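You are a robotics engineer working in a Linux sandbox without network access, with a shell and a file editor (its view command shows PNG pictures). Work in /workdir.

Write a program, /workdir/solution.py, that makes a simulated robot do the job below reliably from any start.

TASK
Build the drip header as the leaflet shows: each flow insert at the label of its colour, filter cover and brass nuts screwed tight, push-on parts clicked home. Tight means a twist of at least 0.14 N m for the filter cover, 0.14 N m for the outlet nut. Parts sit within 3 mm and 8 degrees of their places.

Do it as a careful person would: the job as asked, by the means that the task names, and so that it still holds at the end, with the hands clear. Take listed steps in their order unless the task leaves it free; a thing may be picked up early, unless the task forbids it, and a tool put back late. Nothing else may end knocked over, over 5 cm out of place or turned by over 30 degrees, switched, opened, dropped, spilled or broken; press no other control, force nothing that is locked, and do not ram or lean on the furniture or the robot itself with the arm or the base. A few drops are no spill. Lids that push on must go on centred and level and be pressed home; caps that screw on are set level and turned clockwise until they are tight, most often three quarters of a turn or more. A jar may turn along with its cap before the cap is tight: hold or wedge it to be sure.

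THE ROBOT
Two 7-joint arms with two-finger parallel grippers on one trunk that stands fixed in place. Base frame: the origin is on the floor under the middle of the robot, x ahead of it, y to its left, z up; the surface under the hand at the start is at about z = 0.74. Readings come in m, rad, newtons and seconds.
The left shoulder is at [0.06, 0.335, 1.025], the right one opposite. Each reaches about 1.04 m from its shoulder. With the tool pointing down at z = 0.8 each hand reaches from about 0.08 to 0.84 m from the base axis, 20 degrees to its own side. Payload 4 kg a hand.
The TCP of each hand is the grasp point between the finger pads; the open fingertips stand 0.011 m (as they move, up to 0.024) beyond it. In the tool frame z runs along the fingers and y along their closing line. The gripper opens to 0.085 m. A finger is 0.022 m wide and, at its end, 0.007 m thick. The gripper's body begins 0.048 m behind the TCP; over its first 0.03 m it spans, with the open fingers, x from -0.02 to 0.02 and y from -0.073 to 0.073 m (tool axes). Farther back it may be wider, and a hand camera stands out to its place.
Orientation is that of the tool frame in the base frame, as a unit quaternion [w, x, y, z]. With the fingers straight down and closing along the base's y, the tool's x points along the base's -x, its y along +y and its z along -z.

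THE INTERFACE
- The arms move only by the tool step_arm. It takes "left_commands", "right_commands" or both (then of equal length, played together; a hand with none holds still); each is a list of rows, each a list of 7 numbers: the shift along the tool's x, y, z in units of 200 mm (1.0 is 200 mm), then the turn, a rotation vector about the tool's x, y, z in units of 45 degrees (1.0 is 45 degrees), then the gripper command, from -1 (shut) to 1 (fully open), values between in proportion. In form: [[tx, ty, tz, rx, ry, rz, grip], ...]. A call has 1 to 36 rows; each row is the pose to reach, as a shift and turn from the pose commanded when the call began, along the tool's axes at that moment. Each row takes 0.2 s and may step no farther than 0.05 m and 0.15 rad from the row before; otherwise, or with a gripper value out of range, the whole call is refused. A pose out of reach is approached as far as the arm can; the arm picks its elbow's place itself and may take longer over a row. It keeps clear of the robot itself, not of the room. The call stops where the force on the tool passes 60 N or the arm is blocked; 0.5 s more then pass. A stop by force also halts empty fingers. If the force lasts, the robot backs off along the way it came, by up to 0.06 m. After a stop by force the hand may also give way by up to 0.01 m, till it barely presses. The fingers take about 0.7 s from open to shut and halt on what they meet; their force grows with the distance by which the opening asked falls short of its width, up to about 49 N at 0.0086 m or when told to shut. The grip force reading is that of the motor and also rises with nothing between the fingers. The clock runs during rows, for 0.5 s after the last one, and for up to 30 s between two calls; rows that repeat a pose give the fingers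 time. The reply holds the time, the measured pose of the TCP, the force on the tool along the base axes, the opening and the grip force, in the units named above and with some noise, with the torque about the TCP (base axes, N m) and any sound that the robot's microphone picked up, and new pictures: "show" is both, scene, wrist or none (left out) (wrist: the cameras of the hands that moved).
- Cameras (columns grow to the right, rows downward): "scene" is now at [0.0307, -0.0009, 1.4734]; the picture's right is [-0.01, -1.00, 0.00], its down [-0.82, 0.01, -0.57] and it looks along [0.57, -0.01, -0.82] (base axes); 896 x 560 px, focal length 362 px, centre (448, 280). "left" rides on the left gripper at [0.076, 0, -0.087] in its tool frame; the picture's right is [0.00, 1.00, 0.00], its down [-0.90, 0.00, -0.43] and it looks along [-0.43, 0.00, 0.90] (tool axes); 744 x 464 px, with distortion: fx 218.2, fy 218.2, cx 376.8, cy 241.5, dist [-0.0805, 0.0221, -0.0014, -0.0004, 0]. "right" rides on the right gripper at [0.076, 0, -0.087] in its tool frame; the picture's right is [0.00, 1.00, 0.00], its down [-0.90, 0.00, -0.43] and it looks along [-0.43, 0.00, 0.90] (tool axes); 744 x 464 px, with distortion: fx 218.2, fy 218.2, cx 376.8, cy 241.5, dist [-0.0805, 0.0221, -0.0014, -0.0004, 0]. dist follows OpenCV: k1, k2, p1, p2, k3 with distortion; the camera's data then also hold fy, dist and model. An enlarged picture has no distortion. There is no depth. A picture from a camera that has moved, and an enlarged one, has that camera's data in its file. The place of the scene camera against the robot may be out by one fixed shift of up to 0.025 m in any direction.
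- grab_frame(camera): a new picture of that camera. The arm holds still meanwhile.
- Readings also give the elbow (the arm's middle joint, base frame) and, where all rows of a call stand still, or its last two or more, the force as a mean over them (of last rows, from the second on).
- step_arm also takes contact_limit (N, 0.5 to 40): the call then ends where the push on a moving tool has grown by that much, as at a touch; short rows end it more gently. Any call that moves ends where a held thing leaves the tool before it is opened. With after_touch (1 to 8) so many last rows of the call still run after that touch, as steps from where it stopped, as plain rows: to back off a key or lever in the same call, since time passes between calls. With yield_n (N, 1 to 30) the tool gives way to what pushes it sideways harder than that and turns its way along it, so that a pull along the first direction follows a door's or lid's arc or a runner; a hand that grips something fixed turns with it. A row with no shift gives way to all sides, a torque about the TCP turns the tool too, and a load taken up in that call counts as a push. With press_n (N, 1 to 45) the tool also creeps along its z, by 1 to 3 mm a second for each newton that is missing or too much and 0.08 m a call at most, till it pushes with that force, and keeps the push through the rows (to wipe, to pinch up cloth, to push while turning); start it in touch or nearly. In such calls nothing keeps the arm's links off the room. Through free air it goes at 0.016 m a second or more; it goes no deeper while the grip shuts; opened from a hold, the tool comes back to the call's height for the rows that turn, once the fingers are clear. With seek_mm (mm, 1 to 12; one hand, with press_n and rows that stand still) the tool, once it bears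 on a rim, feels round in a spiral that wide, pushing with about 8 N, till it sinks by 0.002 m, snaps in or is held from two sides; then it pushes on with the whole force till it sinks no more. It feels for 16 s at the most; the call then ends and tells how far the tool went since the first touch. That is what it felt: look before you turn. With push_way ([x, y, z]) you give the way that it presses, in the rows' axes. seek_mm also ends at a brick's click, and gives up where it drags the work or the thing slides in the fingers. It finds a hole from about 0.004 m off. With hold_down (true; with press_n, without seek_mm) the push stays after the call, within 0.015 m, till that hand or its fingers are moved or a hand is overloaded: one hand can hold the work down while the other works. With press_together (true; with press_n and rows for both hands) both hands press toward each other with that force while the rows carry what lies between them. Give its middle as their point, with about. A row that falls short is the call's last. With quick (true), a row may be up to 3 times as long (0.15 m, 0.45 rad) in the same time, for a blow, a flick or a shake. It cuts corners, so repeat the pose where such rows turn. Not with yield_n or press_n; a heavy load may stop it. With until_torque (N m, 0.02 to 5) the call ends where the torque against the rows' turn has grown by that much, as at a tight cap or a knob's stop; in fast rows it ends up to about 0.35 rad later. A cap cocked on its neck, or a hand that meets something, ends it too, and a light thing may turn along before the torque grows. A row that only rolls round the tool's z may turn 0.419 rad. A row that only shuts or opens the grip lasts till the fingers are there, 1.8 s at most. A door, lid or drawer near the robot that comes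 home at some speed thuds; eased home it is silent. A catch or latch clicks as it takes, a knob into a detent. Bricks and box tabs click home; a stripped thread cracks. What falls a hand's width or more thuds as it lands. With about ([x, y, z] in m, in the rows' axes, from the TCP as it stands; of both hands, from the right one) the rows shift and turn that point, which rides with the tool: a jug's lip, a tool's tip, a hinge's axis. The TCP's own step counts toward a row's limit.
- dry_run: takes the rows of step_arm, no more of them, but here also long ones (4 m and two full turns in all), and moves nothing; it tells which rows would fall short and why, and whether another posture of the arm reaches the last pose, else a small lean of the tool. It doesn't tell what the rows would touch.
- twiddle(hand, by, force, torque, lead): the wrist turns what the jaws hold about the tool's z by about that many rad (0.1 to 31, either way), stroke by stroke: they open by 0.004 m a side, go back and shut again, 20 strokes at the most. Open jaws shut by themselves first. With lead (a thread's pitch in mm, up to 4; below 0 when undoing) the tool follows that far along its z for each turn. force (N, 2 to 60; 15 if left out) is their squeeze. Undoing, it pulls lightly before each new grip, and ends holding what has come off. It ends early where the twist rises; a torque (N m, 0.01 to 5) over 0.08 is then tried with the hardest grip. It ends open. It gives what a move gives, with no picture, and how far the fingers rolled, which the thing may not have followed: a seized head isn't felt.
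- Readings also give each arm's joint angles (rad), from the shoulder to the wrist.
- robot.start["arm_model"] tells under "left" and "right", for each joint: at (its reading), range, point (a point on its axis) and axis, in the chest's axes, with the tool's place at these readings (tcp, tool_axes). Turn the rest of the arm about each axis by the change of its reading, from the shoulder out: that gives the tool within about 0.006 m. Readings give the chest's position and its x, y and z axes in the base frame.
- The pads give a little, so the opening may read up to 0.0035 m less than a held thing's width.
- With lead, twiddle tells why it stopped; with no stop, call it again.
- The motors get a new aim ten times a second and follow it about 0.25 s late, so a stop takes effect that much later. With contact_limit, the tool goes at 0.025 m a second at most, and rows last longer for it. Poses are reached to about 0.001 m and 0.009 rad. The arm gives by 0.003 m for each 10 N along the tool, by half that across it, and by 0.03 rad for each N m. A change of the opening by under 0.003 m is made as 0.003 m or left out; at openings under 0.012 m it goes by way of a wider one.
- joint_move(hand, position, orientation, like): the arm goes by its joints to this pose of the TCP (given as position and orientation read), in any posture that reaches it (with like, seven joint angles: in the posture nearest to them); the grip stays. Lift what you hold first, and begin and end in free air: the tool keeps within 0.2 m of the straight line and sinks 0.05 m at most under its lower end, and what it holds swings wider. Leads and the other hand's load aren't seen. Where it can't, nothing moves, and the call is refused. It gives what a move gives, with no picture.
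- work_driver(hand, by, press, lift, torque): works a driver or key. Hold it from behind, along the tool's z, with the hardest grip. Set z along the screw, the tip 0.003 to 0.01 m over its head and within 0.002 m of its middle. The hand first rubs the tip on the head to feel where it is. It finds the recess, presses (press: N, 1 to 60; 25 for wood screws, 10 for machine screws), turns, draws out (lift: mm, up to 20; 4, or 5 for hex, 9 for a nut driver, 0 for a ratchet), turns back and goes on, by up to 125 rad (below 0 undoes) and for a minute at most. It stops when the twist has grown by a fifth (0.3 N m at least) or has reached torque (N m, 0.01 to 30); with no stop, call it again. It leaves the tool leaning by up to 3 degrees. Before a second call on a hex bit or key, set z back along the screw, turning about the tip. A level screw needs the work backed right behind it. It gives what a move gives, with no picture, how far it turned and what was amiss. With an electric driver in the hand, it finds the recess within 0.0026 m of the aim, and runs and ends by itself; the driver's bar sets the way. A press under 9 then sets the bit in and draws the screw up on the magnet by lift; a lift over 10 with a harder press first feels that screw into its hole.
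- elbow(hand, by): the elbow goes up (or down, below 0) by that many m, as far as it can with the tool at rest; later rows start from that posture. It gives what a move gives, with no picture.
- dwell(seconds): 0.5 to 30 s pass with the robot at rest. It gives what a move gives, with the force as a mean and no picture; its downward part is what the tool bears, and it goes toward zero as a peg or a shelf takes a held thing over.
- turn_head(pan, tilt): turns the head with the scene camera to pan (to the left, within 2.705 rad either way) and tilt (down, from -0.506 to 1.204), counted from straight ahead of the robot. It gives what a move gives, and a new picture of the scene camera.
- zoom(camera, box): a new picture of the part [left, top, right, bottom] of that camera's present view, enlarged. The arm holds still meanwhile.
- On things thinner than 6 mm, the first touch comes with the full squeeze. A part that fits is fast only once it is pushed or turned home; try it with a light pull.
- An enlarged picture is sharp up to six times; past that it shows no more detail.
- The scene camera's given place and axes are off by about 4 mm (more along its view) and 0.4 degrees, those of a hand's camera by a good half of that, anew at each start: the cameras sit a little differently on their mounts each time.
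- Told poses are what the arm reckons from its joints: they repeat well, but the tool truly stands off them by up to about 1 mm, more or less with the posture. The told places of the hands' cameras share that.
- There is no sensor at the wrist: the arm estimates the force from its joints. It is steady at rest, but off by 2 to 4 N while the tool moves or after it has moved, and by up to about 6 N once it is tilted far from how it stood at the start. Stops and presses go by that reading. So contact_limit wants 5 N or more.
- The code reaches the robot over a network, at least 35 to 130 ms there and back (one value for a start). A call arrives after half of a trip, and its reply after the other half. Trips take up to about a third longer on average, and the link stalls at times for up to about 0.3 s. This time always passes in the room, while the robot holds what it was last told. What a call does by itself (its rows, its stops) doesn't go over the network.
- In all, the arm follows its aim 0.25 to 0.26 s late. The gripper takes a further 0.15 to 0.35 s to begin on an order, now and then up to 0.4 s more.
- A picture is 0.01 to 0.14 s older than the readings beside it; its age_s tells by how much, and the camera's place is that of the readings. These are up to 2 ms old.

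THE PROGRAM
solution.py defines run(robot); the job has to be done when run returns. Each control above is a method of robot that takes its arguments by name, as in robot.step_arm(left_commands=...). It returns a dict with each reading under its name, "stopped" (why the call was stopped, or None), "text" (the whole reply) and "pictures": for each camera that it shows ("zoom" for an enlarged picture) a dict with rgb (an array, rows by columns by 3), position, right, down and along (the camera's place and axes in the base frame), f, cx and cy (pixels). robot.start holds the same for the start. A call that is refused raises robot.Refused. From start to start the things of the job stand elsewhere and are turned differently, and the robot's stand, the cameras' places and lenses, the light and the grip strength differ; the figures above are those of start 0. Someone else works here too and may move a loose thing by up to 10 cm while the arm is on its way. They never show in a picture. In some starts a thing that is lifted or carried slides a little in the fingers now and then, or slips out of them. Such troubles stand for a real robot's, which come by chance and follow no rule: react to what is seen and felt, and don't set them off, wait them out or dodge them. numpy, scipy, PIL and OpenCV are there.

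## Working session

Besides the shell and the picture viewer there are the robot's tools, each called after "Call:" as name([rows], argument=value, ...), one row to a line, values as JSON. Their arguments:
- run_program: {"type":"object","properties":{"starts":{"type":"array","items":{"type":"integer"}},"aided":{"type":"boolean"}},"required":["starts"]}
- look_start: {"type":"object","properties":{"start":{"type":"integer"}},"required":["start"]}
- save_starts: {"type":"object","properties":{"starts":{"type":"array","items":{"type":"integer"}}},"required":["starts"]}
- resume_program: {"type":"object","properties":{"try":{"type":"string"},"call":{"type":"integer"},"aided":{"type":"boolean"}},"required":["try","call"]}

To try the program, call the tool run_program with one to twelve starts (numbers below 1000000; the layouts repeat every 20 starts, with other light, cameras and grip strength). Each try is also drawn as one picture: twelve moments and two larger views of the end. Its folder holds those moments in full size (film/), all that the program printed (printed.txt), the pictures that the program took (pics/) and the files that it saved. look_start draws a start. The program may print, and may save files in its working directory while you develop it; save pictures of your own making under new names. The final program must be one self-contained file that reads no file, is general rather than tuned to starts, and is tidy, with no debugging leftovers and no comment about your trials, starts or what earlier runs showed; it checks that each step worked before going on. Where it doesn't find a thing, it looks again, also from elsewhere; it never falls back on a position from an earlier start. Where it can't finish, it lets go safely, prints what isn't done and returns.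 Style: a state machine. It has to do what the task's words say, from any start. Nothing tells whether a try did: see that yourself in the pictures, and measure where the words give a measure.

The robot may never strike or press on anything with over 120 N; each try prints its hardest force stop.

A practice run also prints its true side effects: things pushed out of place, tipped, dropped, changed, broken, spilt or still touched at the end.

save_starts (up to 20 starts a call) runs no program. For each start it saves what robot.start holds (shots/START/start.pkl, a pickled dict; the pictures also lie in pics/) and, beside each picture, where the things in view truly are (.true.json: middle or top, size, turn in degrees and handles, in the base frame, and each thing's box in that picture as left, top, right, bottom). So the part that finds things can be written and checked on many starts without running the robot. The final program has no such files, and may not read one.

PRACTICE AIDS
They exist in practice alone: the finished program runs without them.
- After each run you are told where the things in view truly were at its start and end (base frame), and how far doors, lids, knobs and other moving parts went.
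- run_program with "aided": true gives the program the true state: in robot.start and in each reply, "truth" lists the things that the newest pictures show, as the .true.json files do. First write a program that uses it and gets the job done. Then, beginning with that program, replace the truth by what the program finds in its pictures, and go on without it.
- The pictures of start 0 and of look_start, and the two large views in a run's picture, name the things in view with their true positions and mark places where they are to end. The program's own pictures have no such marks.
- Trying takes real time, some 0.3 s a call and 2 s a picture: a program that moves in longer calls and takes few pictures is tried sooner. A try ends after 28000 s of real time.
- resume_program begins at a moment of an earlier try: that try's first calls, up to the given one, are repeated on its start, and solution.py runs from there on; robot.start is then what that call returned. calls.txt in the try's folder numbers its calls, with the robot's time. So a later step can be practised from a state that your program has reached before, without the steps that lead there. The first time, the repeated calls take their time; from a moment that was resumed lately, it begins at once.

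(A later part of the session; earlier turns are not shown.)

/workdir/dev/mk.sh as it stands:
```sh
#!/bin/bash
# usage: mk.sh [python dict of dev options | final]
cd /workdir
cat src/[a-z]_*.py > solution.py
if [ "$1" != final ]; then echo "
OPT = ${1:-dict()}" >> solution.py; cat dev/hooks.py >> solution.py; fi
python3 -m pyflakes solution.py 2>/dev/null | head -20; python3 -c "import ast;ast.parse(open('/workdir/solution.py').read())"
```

```bash
cd /workdir && cat src/f_hand.py src/g_arm.py src/h_plan.py
```

```text
# ---------------------------------------------------------------- the hand and the room that it needs

FULL_OPENING = 0.085
PAD_HALF_WIDTH, PAD_LENGTH = 0.011, 0.0375
FINGER_GAP = 4.0 * MM
# Half width, inner and outer face, and back and front from the fingertip, of a finger's pieces (mm).
FINGER_PIECES = ((11, 0, 7, -38, 0), (11, 5, 14, -40, -6), (15, 2, 18, -48, -33),
                 (15, 2, 33, -60, -41), (19, -2, 40, -80, -58), (20, -8, 46, -104, -78))
BODY_BLOCKS = [Block(*corners, DARK) for corners in (
    ((-20, -42, -100), (20, 42, -46)),       # palm
    ((-40, -40, -260), (40, 40, -97)),       # wrist
    ((-65, -65, -370), (65, 65, -250)),      # wrist joint
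    ((62, -18, -116), (91, 18, -79)),        # camera
    ((85, -18, -110), (102, 18, -86)),
    ((-56, -20, -116), (-32, 20, -78)),      # block opposite the camera
    ((35, -52, -162), (82, 52, -136)))]      # housing above the camera


def fingertip(opening):
    """How far beyond the TCP the fingertips stand; they swing on links of 57 mm."""
    swing = opening / 2.0 / 0.05715 - 0.094
    return 0.05715 * math.sqrt(1.0 - swing * swing) - 0.0324


def finger_blocks(opening, tip):
    """Blocks round the pads, fingers and links, in the tool frame; the two pads come first."""
    blocks = []
    for half, inner, outer, back, front in FINGER_PIECES:
        y0, y1 = opening / MM / 2.0 + inner, min(opening / MM / 2.0 + outer, 76.0)
        z0, z1 = tip / MM + back, tip / MM + front
        blocks += [Block((-half, y0, z0), (half, y1, z1), DARK), Block((-half, -y1, z0), (half, -y0, z1), DARK)]
    return blocks


@lru_cache
def hand_points(width, gap=FINGER_GAP):
    """Points on the hand, open by this gap beside a thing of this width; the fingertips come first."""
    fingers = finger_blocks(min(width + 2.0 * gap, FULL_OPENING), fingertip(width))
    spacings = [0.0056] * 2 + [0.0075] * 2 + [0.012] * 4 + [0.022] * 4 + [0.014, 0.04, 0.07, 0.013, 0.013, 0.025, 0.03]
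    margins = [0.0] * 13 + [0.006] * 6
    return np.vstack([box_points(block.low - margin, block.high + margin, spacing)
                      for block, spacing, margin in zip(fingers + BODY_BLOCKS, spacings, margins)])


class Terrain:
    """The height of all that stands on the table, on a millimetre grid."""
    CORNER, CELLS = np.array([0.1, -0.7]), np.array([1050, 1400])

    def __init__(self, solids):
        heights = np.full(self.CELLS, TABLE_Z, np.float32)
        for solid in solids:
            cells = self.cells(solid.corners)
            window = tuple(slice(low, high + 1) for low, high in zip(cells.min(axis=0), cells.max(axis=0)))
            ground = self.places(window)
            origin = solid.ball[0] + 50.0 * UP
            rays = unit(ground.reshape(-1, 3) - origin)
            tops = origin[2] + rays[:, 2] * solid.cast(origin, rays)[0]
            heights[window] = np.maximum(heights[window], tops.reshape(ground.shape[:2]))
        self.maps = {0: heights}

    def cells(self, points):
        return np.clip(((points[..., :2] - self.CORNER) / MM + 0.5).astype(np.int32), 0, self.CELLS - 1)

    def places(self, window):
        xy = self.CORNER + MM * np.moveaxis(np.mgrid[window], 0, -1)
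        return np.concatenate([xy, np.full_like(xy[..., :1], TABLE_Z)], axis=-1)

    def height(self, points, berth=0):
        """The greatest height within this many millimetres of each point."""
        if berth not in self.maps:
            shape = cv2.MORPH_ELLIPSE if berth < 8 else cv2.MORPH_RECT
            self.maps[berth] = cv2.dilate(self.maps[0], cv2.getStructuringElement(shape, (2 * berth + 1,) * 2))
        cells = self.cells(points)
        return self.maps[berth][cells[..., 0], cells[..., 1]]

    def headroom(self, p, axes, points, berth):
        """For each of these tool poses: how far the points that ride with it are above the terrain."""
        rooms = [np.zeros(0)]
        for first in range(0, len(p), 100):
            placed = p[first:first + 100, None] + points @ axes[first:first + 100].transpose(0, 2, 1)
            rooms.append(np.min(placed[..., 2] - self.height(placed, berth), axis=1))
        return np.concatenate(rooms)

    def room(self, poses, points, berth):
        return self.headroom(np.array([pose.p for pose in poses]), np.array([pose.axes for pose in poses]),
                             points, berth)

    def free_spots(self, mat, wishes, shunned):
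        """Open places on the mat, one near each of the wished ones and far from the shunned."""
        window = np.s_[0:self.CELLS[0]:5, 0:self.CELLS[1]:5]
        places = self.places(window)
        bare = (self.height(places, 3) < TABLE_Z + MM) & (within(mat, places) > 0.03)
        for point in shunned:
            bare &= norm(places - point) > 0.09
        room = 5.0 * MM * cv2.distanceTransform(bare.astype(np.uint8), cv2.DIST_L2, 5)
        spots = []
        for wish in wishes:
            merit = 3.0 * np.minimum(room, 0.075) - norm(places[..., :2] - wish[:2]) - (room < 0.04)
            best = places[np.unravel_index(np.argmax(merit), merit.shape)]
            if all(norm(best - other) > 0.04 for other in spots):
                spots.append(best)
        return spots


# ---------------------------------------------------------------- the robot

ROW_SHIFT, ROW_TURN = 0.04, 7.5


class Link:
    """The robot's controls, with the latest readings and the sounds heard."""

    def __init__(self, robot):
        self.robot, self.last, self.sounds = robot, robot.start, []

    def call(self, control, **arguments):
        try:
            reply = getattr(self.robot, control)(**arguments)
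        except self.robot.Refused as refusal:
            raise Trouble(f"{control} was refused: {refusal}") from refusal
        if "left_position" in reply:
            self.last = reply
        self.sounds += re.findall("snap|click|pop", str(reply.get("heard")))
        return reply

    def zoom(self, camera, left, top, width):
        """An enlarged picture of a part of the camera's view, this many pixels wide."""
        rows, columns = self.robot.start["pictures"][camera]["rgb"].shape[:2]
        height = round(width * rows / columns)
        left, top = int(np.clip(left, 0, columns - width)), int(np.clip(top, 0, rows - height))
        return self.call("zoom", camera=camera, box=[left, top, left + width, top + height])["pictures"]["zoom"]


def between(start, end, shift=ROW_SHIFT, turning=ROW_TURN):
    """Poses on the straight way to the end, at most this far apart."""
    rotation = Rotation.from_matrix(end.axes @ start.axes.T).as_rotvec()
    count = int(max(norm(end.p - start.p) / shift, math.degrees(norm(rotation)) / turning)) + 1
    return [Frame(start.p + share * (end.p - start.p), turn(share * rotation) @ start.axes)
            for share in np.arange(1, count + 1) / count]


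def askew(first, second):
    """The angle between the axes of two frames, in degrees."""
    return np.degrees(np.arccos(np.clip((np.sum(first * second, axis=(-1, -2)) - 1.0) / 2.0, -1.0, 1.0)))


class Arm:
    """Moves one arm, knows which poses suit it, and takes pictures with its camera."""

    def __init__(self, link, name):
        self.link, self.name, self.side = link, name, 1.0 if name == "left" else -1.0
        start = link.robot.start
        joints = np.array(start["arm_model"][name]["point"])
        self.shoulder = joints[1] + start["chest position"]
        self.upper, self.fore = norm(joints[3] - joints[1]), norm(joints[5] - joints[3])
        self.hand = norm(start["arm_model"][name]["tcp"] - joints[5])
        self.offset = np.zeros(3)       # by how much the told places are off
        self.grip, self.aim = self.width, self.pose
        self.camera = Camera()
        self.lens = self.pose.inverse @ camera_frame(start["pictures"][name])
        self.parked = False

    def reading(self, what):
        return self.link.last[f"{self.name}_{what}"]

    @property
    def width(self):
        return self.reading("gripper_width")

    @property
    def pose(self):
        w, x, y, z = self.reading("orientation")
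        return Frame(self.reading("position") - self.offset, Rotation.from_quat([x, y, z, w]).as_matrix())

    # ------------------------------------------------------------ what suits the arm

    def _posture(self, p, z):
        """With the elbow up: the wrist's place, the elbow's hinge and the forearm's direction."""
        wrist = p - self.hand * z
        reach, out = norm(wrist - self.shoulder), unit(wrist - self.shoulder)
        hinge = unit(np.cross(UP, out))
        along = (self.upper ** 2 - self.fore ** 2 + reach ** 2) / (2.0 * reach)
        rise = np.sqrt(np.maximum(self.upper ** 2 - along ** 2, 0.0))
        return wrist, hinge, unit((reach - along)[..., None] * out - rise[..., None] * np.cross(out, hinge))

    def strain(self, p, axes):
        """How near the poses are to the arm's limits: up to 1 suits it well."""
        wrist, hinge, forearm = self._posture(p, axes[..., 2])
        reach, bend = norm(wrist - self.shoulder), angle(forearm, axes[..., 2])
        bend_axis = unit(np.cross(forearm, axes[..., 2]))
        return 1.0 + np.max([(reach - (self.upper + self.fore - 0.012)) / 0.06,
                             (0.33 - reach) / 0.15,
                             (bend - 102.0) / 60.0,
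                             (28.0 - bend) / 60.0,
                             (angle(bend_axis, hinge) - 80.0) / 100.0,
                             (40.0 - angle(bend_axis, axes[..., 1])) / 120.0,
                             (0.25 - wrist[..., 0]) / 0.25,
                             (-self.side * bearing(wrist - self.shoulder) - 55.0) / 60.0,
                             (np.abs(wrist[..., 1]) - 0.58) / 0.25], axis=0)

    def most_strain(self, poses):
        return self.strain(np.array([pose.p for pose in poses]), np.array([pose.axes for pose in poses])).max()

    def _polar(self, pose):
        """The wrist's distance and bearing from the shoulder, the tool's height, direction and roll."""
        wrist, _, forearm = self._posture(pose.p, pose.z)
        out, bend_axis = wrist - self.shoulder, unit(np.cross(forearm, pose.z))
        roll = math.atan2(-bend_axis @ pose.axes[:, 0], bend_axis @ pose.axes[:, 1]) % (2.0 * np.pi)
        return np.array([norm(out[:2]), bearing(out), pose.p[2],
                         *(pose.z @ Frame.level(UP, bearing(out)).axes), roll])

    def _from_polar(self, polar):
        z = unit(Frame.level(UP, polar[1]).axes @ polar[3:6])
        p = np.array([*(self.shoulder + polar[0] * heading(polar[1]) + self.hand * z)[:2], polar[2]])
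        y = turn(-polar[6] * z) @ unit(np.cross(self._posture(p, z)[2], z))
        return Frame(p, np.column_stack([np.cross(y, z), y, z]))

    def _sweep(self, stations):
        """Close poses round the shoulder, which never wind the wrist past its stop."""
        poses = [self._from_polar(stations[0])]
        for start, end in zip(stations, stations[1:]):
            for share in np.linspace(0.0, 1.0, 161)[1:]:
                pose = self._from_polar(start + share * (end - start))
                if share == 1.0 or norm(pose.p - poses[-1].p) > 0.022 or askew(pose.axes, poses[-1].axes) > 5.0:
                    poses.append(pose)
        return poses

    def route(self, goal, terrain, points):
        """Poses from here to the goal that keep the points that ride with the tool above the terrain."""
        first, last = self._polar(self.pose), self._polar(goal)
        drawn_in = [np.array([np.clip(end[0] - 0.08, 0.42, 0.6), *end[1:]]) for end in (first, last)]
        upright = [np.array([0.52, *end[1:3], 0.0, 0.0, -1.0, np.clip(end[6], 1.0, 5.3)]) for end in (first, last)]
        routes = []
        for via in ([], drawn_in, upright):
            poses = self._sweep([first, *via, last])
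            lowest = np.array([pose.to_base(points)[:, 2].min() for pose in poses])
            lift = np.maximum(0.015 - terrain.room(poses, points, 15), TABLE_Z + 0.035 - lowest)
            heights = np.pad(np.array([pose.p[2] for pose in poses]) + np.maximum(lift, 0.0), 1, "edge")
            heights = np.max([heights[:-2], heights[1:-1], heights[2:]], axis=0)
            heights = np.minimum(np.maximum.accumulate(heights), np.maximum.accumulate(heights[::-1])[::-1])
            routes.append([pose.raised(height - pose.p[2]) for pose, height in zip(poses, heights)])
            if self.most_strain(routes[-1]) < 1.12:
                return routes[-1]
        return min(routes, key=self.most_strain)

    # ------------------------------------------------------------ moving

    def send(self, poses, grips=None, **options):
        """One call with a row for each pose."""
        rows = [[*(self.aim.to_local(pose.p) / 0.2),
                 *(Rotation.from_matrix(self.aim.axes.T @ pose.axes).as_rotvec() / (np.pi / 4.0)),
                 float(np.clip(2.0 * grip / FULL_OPENING - 1.0, -1.0, 1.0))]
                for pose, grip in zip(poses, grips or [self.grip] * len(poses))]
        reply = self.link.call("step_arm", **{f"{self.name}_commands": rows}, **options)
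        self.parked = False
        short = "out of reach" in reply["text"]
        self.aim = self.pose if short or reply["stopped"] or "press_n" in options else poses[-1]
        if short:
            raise Trouble(f"the {self.name} arm did not reach its pose")
        if "left the tool" in str(reply["stopped"]):
            raise Trouble(f"the part slipped out of the {self.name} hand")
        return reply

    def follow(self, poses):
        """Goes through the poses, in as many rows as it takes."""
        rows = [row for start, end in zip([self.aim, *poses], poses) for row in between(start, end)]
        while rows:
            count = min(len(rows), 36)
            while askew(self.aim.axes, np.array([row.axes for row in rows[:count]])).max() > 165.0:
                count -= 1
            stopped = self.send(rows[:count])["stopped"]
            if stopped:
                raise Trouble(f"the {self.name} arm was stopped: {stopped}")
            rows = rows[count:]

    def go(self, goal, way=(), tolerance=0.3 * MM):
        """Goes along the way to the goal and takes out what error is left."""
        self.follow([*way, goal, goal])
        for _ in range(3):
            if norm(self.pose.p - goal.p) < tolerance and askew(self.pose.axes, goal.axes) < 0.3 + tolerance / MM / 4:
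                break
            self.aim = self.pose
            self.follow([goal, goal])

    def travel(self, goal, terrain, points, tolerance=2.0 * MM):
        """Goes over the terrain to the goal."""
        way = self.route(goal, terrain, points)
        self.go(goal, [way[0], *way, way[-1]], tolerance)

    def feel(self, goal, limit=6.0):
        """Goes slowly toward the goal until the tool touches; tells whether it did."""
        return bool(self.send(between(self.aim, goal, max(3.0 * MM, norm(goal.p - self.aim.p) / 30.0)),
                              contact_limit=limit)["stopped"])

    def press_down(self, force, rows=8, **options):
        return self.send([self.aim] * rows, press_n=force, push_way=list(-self.aim.axes[2]), **options)

    def ease_off(self):
        """Takes back a push, which would otherwise stay in the commanded pose."""
        self.press_down(2.0, rows=10)

        self.grip = opening
        self.send([self.aim])

    @property
    def rest_pose(self):
        return tool_pose(np.array([0.34, 0.5 * self.side, 1.02]), 110.0 * self.side, 0.0)

    def unwind(self):
        """Goes by the joints to the rest pose, with the elbow up and the wrist in mid range."""
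        x, y, z, w = Rotation.from_matrix(self.rest_pose.axes).as_quat()
        self.link.call("joint_move", hand=self.name, position=list(self.rest_pose.p),
                       orientation=[w, x, y, z], like=[-0.5, 0.1, 0.0, 1.6, 0.0, 1.4, 1.7])
        self.aim, self.parked = self.pose, True

    # ------------------------------------------------------------ looking

    def viewpoint(self, point, distance, spin, tilt):
        """The pose from which the camera sees the point well clear of the fingers."""
        axes = tool_pose(point, bearing(point - self.shoulder) + spin, tilt).axes
        return Frame(point - axes @ (self.lens.p + distance * leaning(180.0, 15.0)), axes)

    def look(self, point, breadth):
        """A view about this broad round the point."""
        picture = self.link.robot.start["pictures"][self.name]
        x, y, z = (self.pose @ self.lens).to_local(point)
        rows, columns = picture["rgb"].shape[:2]
        width = int(np.clip(picture["f"] * breadth / z, columns / 5.0, columns / 1.7))
        zoomed = self.link.zoom(self.name, picture["cx"] + picture["f"] * x / z - width / 2.0,
                                picture["cy"] + picture["f"] * y / z - width * rows / columns / 2.0, width)
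        hand = [Solid(block, self.pose, False)
                for block in finger_blocks(self.width, fingertip(self.width)) + BODY_BLOCKS[:1]]
        return View.of({**zoomed, "position": zoomed["position"] - self.offset}, self.camera, hand)


def tool_pose(p, yaw, tilt):
    """At no yaw the camera is toward the robot; a tilt lifts the camera's side."""
    return Frame.level(p, yaw) @ Frame(np.zeros(3), turn([0.0, math.radians(180.0 + tilt), 0.0]))


# ---------------------------------------------------------------- planning how to carry a part

SPINS = np.arange(0.0, 360.0, 15.0)
SLANTS = (0, 10, 20, 30, 35, 40, 45, 50, 55, 70, 90, 110, 130, 145, 180)
BERTHS = ((1, 12.0), (2, 6.0), (4, 2.0), (7, 0.0))      # room beside the hand in mm, and its cost
CARRY_COST = 12.0


@dataclass(frozen=True, eq=False)
class Holds:
    """The ways to hold a kind of part: its foot and axes in the tool frame, and a cost for each."""
    p: np.ndarray
    axes: np.ndarray
    cost: np.ndarray

    def __getitem__(self, k):
        return Frame(self.p[k], self.axes[k])


@lru_cache
def holds_of(kind):
    tip, stations = fingertip(kind.width), MM * np.arange(kind.hold[0] + 0.25, kind.hold[1], 0.5)
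    pad = np.array([[x, 0.0, z] for x in (-PAD_HALF_WIDTH, PAD_HALF_WIDTH) for z in (tip, tip - PAD_LENGTH)])
    points = hand_points(kind.width)
    palm = points[points[:, 2] < tip - PAD_LENGTH - 6.0 * MM]
    enough, holds = min(0.016, 0.9 * np.ptp(stations)), []
    for slant in sorted({sign * slant for slant in SLANTS for sign in (1, -1)} - {-180}):
        axes = turn([0.0, math.radians(180.0 - slant), 0.0])
        up, forward = axes[:, 2], axes[:, 0] * (1.0 if slant < 0 else -1.0)
        for bite in MM * np.array(([4.5, 11.0] if kind.width < 0.02 else [7.5, 11.0]) if slant % 180 else [11.0]):
            good = []
            for low in np.arange(stations[-1], stations[0] - PAD_LENGTH, -2.5 * MM):
                frame = Frame(forward * (np.max(pad @ forward) - bite) + up * (np.min(pad @ up) - low), axes)
                x, _, z = (frame.p + stations[:, None] * up).T
                depth = np.min([PAD_HALF_WIDTH - np.abs(x), tip - z, z - tip + PAD_LENGTH], axis=0)
                contact = 0.5 * MM * np.sum(np.clip(depth / (3.0 * MM), 0.0, 1.0))
                if contact > 0.3 * enough and clearance(palm, [Solid(kind.shape, frame)]) > 2.0 * MM:
                    good.append((frame.p, axes, 10.0 * max(1.0 - contact / enough, 0.0)
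                                 + 2.0 * max(1.0 - depth.max() / 0.008, 0.0)))
            if abs(slant) > 90:
                good.reverse()
            holds += [(p, axes, cost + 0.08 * k) for k, (p, _, cost) in enumerate(good) if k < 6 or k % 4 == 3]
    return Holds(*map(np.array, zip(*holds)))


class Stand:
    """A way for a part to stand, with the cost of each arm, hold and spin round the part's axis there."""

    def __init__(self, kind, frame, terrain, arms, lift=0.04, slack=0.0):
        self.kind, self.frame, self.holds = kind, Frame.along(frame.p, frame.z), holds_of(kind)
        spun = self.frame.axes @ turn(np.radians(SPINS)[:, None] * UP)
        self.axes = spun[None] @ self.holds.axes.transpose(0, 2, 1)[:, None]
        self.p = frame.p - (self.axes @ self.holds.p[:, None, :, None])[..., 0]
        tilt, roll = angle(self.axes[..., 2], -UP), np.abs(angle(self.axes[..., 1], UP) - 90.0)
        strain = np.array([np.maximum(arm.strain(self.p, self.axes), arm.strain(self.p + lift * UP, self.axes))
                           for arm in arms])
        cost = np.full(tilt.shape, np.inf)
        left = np.nonzero((tilt < 58.0) & (roll < 32.0) & (strain.min(axis=0) <= 1.0))
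        points = hand_points(kind.width)
        for some, berth, price in [(points[::23], 1, np.inf), *((points, *entry) for entry in BERTHS)]:
            room = terrain.headroom(self.p[left], self.axes[left], some, berth) - slack
            left = tuple(index[room > 1.7 * MM] for index in left)
            cost[left] = np.minimum(cost[left], price + np.maximum(4.0 - room[room > 1.7 * MM] / MM, 0.0))
        self.cost = np.where(strain <= 1.0, cost + tilt / 25.0 + roll / 4.0 + 12.0 * np.maximum(strain - 0.8, 0.0),
                             np.inf)
        self.strokes = np.zeros(self.cost.shape)

    def pose(self, hold, spin):
        return Frame(self.p[hold, spin], self.axes[hold, spin])

    def leave_room_to_screw(self):
        """Prices each pose by the strokes that it takes to screw the part home from there."""
        worst, best = self.cost, np.full(self.cost.shape, np.inf)
        for count in range(1, 17):
            worst = np.maximum(worst, np.roll(self.cost, count, axis=-1))
            cost = worst + 60.0 / count if count >= 4 else np.full(worst.shape, np.inf)
            self.strokes[cost < best] = count * SPINS[1]
            best = np.minimum(best, cost)
        self.cost = best

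    @cached_property
    def least(self):
        """For each arm and hold: the cost at the best spin."""
        return self.cost.min(axis=2)

    def costs_to(self, other):
        """For each arm and hold: the cost of a carry from here to the other stand."""
        return CARRY_COST + self.holds.cost + self.least + other.least


@dataclass(eq=False)
class Carry:
    """One arm takes a thing and puts it at a goal: onto its seat, or down on the mat."""
    arm: Arm
    thing: Thing
    held: Frame         # the thing in the tool frame
    take: Frame         # the tool where it takes the thing
    put: Frame          # the tool where it has put the thing
    seat: Seat = None
    stroke: float = 0.0


class Planner:
    """Finds the first carry of the cheapest way to bring a part to its seat."""

    def __init__(self, world, arms):
        self.world, self.arms = world, arms
        self.terrain = Terrain(world.solids())

    def _source(self, thing):
        """The thing's stand; poses that are far from where the hands now are cost more."""
        stand = Stand(thing.kind, thing.frame, Terrain(self.world.solids(without=thing)), self.arms)
        for cost, arm in zip(stand.cost, self.arms):
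            cost += (np.minimum(askew(stand.axes, arm.pose.axes) / 12.0, 2.5) + 1.5 * arm.parked
                     + 3.0 * np.sqrt(norm(stand.p - arm.pose.p)))
        return stand

    def _seat_stand(self, seat):
        world = self.world
        terrain = Terrain(world.fixed() + solids_of(thing for thing in world.things if not world.seated(thing, seat)))
        stand = Stand(seat.kind, world.place(seat), terrain, self.arms, world.entry(seat) + 0.025, 2.5 * MM)
        stand.cost += angle(stand.axes[..., 2], -UP) / 12.0
        if seat.kind.joint == SCREW:
            stand.leave_room_to_screw()
        return stand

    def _stops(self, kind, ways, shunned=()):
        """Stands on free spots of the mat, for these (yaw, lean)."""
        wishes = [self.world.header.p * [0.0, 0.5, 0.0] + [0.45, y, 0.0] for y in (0.0, -0.2, 0.2)]
        return [Stand(kind, resting(kind, place, yaw, lean, TABLE_Z), self.terrain, self.arms)
                for place in self.terrain.free_spots(self.world.mat, wishes, shunned) for yaw, lean in ways]

    def _best(self, sources, goals):
        """The cheapest carry from a source to a goal, each goal with the cost of what is then left."""
        cost, thing, source, goal = min(
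            ((source.costs_to(goal).min() + rest, thing, source, goal) for thing, source in sources
             for goal, rest in goals), key=lambda entry: entry[0], default=(np.inf, None, None, None))
        if cost == np.inf:
            return cost, None
        costs = source.costs_to(goal)
        side, hold = np.unravel_index(np.argmin(costs), costs.shape)
        first, last = np.argmin(source.cost[side, hold]), np.argmin(goal.cost[side, hold])
        return cost, Carry(self.arms[side], thing, source.holds[hold], source.pose(hold, first),
                           goal.pose(hold, last), stroke=goal.strokes[side, hold, last])

    def carry_for(self, seat, things):
        """The next carry that brings one of the things nearer to the seat, or None."""
        kind, final = seat.kind, self._seat_stand(seat)
        sources = [(thing, self._source(thing)) for thing in things]
        cost, carry = self._best(sources, [(final, 0.0)])
        if carry:
            carry.seat = seat
        least = np.min(final.least + final.holds.cost)
        left = {final: 0.0}     # for each stand: the cost of the rest of the way
        for ways, carries in (([(0, 0)], 2), (lying(kind, 135, 180, 225), 2),
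                              (lying(kind, 0, 45, 90, 112, 248, 270, 315), 4)):
            if cost < least + carries * (CARRY_COST + 4.0):
                break
            left.update({stop: np.inf for stop in self._stops(kind, ways)})
            stops = [stop for stop in left if stop is not final]
            for stop in stops * 3:
                left[stop] = min(stop.costs_to(goal).min() + rest for goal, rest in left.items())
            other_cost, other = self._best(sources, [(stop, left[stop]) for stop in stops])
            if other_cost + 3.0 < cost:
                cost, carry = other_cost, other
        return carry

    def carry_aside(self, seat, things):
        """A carry that takes away a part which keeps the hand from the things, or None."""
        def distance(other):
            return min(norm(other.middle - thing.middle) for thing in things)

        near = sorted((other for other in self.world.things
                       if other.kind.joint and other not in things and distance(other) < 0.12), key=distance)
        cleared = copy.copy(self.world)
        cleared.things = [other for other in self.world.things if other not in near]
        if not near or not Planner(cleared, self.arms).carry_for(seat, things):
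            return None
        for other in near:
            ways = [(0, 0), *(lying(other.kind, 135, 225) if other.lean > 30.0 else ())]
            stops = self._stops(other.kind, ways, [thing.middle for thing in things])
            carry = self._best([(other, self._source(other))], [(stop, 0.0) for stop in stops])[1]
            if carry:
                return carry
        return None


def lying(kind, *yaws):
    """The ways (yaw, lean) for a part to lie on its side with its top toward these headings."""
    return [(yaw, min(kind.leans, key=lambda lean: abs(lean - 90.0))) for yaw in yaws]
```

```bash
cd /workdir; cat dev/plan.py dev/chain.py
```

```text
from det2 import *
class Rob:
    def __init__(s,n): s.start=pickle.load(open(f'/workdir/shots/{n}/start.pkl','rb'))
def arms_for(s):
    L=Link(Rob(s));A=[Arm(L,h) for h in HANDS]
    for a in A: setpose(a,a.rest_pose);a.parked=True
    return A
def setpose(a,P):
    x,y,z,w=Rotation.from_matrix(P.axes).as_quat();a.link.last={**a.link.last,a.name+'_position':P.p,a.name+'_orientation':[w,x,y,z]};a.aim=P
def desc(a,P):
    return f"({P.p[0]:.3f},{P.p[1]:.3f},{P.p[2]:.3f}) spin {np.degrees(a._polar(P)[6]):.0f} tilt {np.degrees(np.arctan2(P.axes[2,0],-P.axes[2,2])):.0f} roll {angle(P.axes[:,1],UP)-90:.0f} st {a.most_strain([P]):.2f}"
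if __name__=='__main__':
  V=os.environ.get('V') if (os:=__import__('os')) else 0
  for s in map(int,sys.argv[1:]):
    W=world(s);A=arms_for(s);t0=time.time();out=[];worst=0
    for seat in W.seats:
        tag=''
        for n in range(6):
            t1=time.time();P=Planner(W,A);c=P.carry_for(seat,W.loose(seat.kind)) or P.carry_aside(W.loose(seat.kind))
            if not c: tag+='X';break
            a=c.arm;T=Terrain(W.solids(c.thing));pts=np.vstack([hand_points(c.thing.kind.width),c.held.to_base(c.thing.kind.shape.skin)])
            st=a.most_strain(a.route(c.take.raised(.05),P.terrain,hand_points(c.thing.kind.width)));setpose(a,c.take.raised(.03))
            st=max(st,a.most_strain(a.route(c.put.raised(.04),T,pts)));setpose(a,c.put.raised(.04));a.parked=False;worst=max(worst,st)
            for b in A:
                if b is not a: setpose(b,b.rest_pose);b.parked=True
            slant=np.degrees(np.arctan2(c.held.z[0],-c.held.z[2]))
            if V: print(seat.kind.name,a.name,c.thing.kind.name,f'slant {slant:.0f}',desc(a,c.take),'->',desc(a,c.put),c.stroke,'route %.2f'%st,'%.1fs'%(time.time()-t1))
            bs=[max([b for b in(1,2,4,7) if T.room([Q],hand_points(c.thing.kind.width),b)[0]>.0017],default=0) for Q in(c.take,c.put)]
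            c.thing.frame=c.put@c.held
            tag+=a.name[0]+('F' if c.seat else 'S' if c.thing.lean<1 else 'L')+('!' if c.thing.kind is not seat.kind else '')+(f'{slant:.0f}' if c.seat and abs(slant)>1 else '')+(f'/{c.stroke:.0f}' if c.stroke else '')+(f'b{min(bs)}' if min(bs)<4 else '')
            if c.seat: W.things.remove(c.thing);break
        seat.done=True;out.append(tag)
    print(s,W.header.p[:2].round(3),' '.join(out),'route %.2f'%worst,'%.0fs'%(time.time()-t0),flush=True)
from dbg import *
def chain(job,t,seat,V=0):
    W=job.world;out=''
    for a in job.arms: setpose(a,a.rest_pose);a.parked=True
    for k in range(8):
        c=Planner(W,job.arms).carry_for(seat,[t])
        if not c: return out+' X'
        a=c.arm;t.frame=c.put@c.held;out+=' '+a.name[0]+('F' if c.seat else 'S' if t.lean<1 else 'L%.0f'%(bearing(t.frame.z)%360))
        if V: print(a.name,desc(a,c.take),desc(a,c.put))
        if c.seat: return out
        for b in job.arms: setpose(b,b.rest_pose);b.parked=True
        setpose(a,c.put.raised(.04));a.parked=False
    return out+' LOOP'
if __name__=='__main__':
  rng=np.random.default_rng(0)
  for run,st in (('015_start5','0474_plan'),('015_start4','0132_plan')):
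    job=state(run,st);W=job.world
    for kind in (WHEEL,INSERTS[BLUE],VENT,GAUGE,CAP,COVER,CARTRIDGE,SCREEN,NUT):
        seat=next(s for s in W.seats[::-1] if s.kind is kind);k=W.seats.index(seat)
        for j,s in enumerate(W.seats): s.done=j<k
        res=[];t0=time.time()
        for lean in [l for l in kind.leans if l!=0]:
          for n in range(2):
            T=Terrain(W.solids())
            while True:
                p=np.array([rng.uniform(.33,.65),rng.uniform(-.35,.35),.74])
                if T.height(p,45)<.741: break
            t=Thing(kind,resting(kind,p,rng.uniform(0,360),lean,TABLE_Z));W.things.append(t)
            res.append(f'[{lean} {p[0]:.2f},{p[1]:.2f}]'+chain(job,t,seat));W.things.remove(t)
        print(run[-1],kind.name,' |'.join(res),'%.0fs'%(time.time()-t0),flush=True)
```

```bash
cd /workdir && dev/mk.sh && ls runs | tail -5 && du -sh runs && df -h /workdir | tail -1
```

```text
015_start3
015_start4
015_start5
016_start1
016_start3
1.6G	runs
/dev/vda        252G  3.3G   78G   5% /
```

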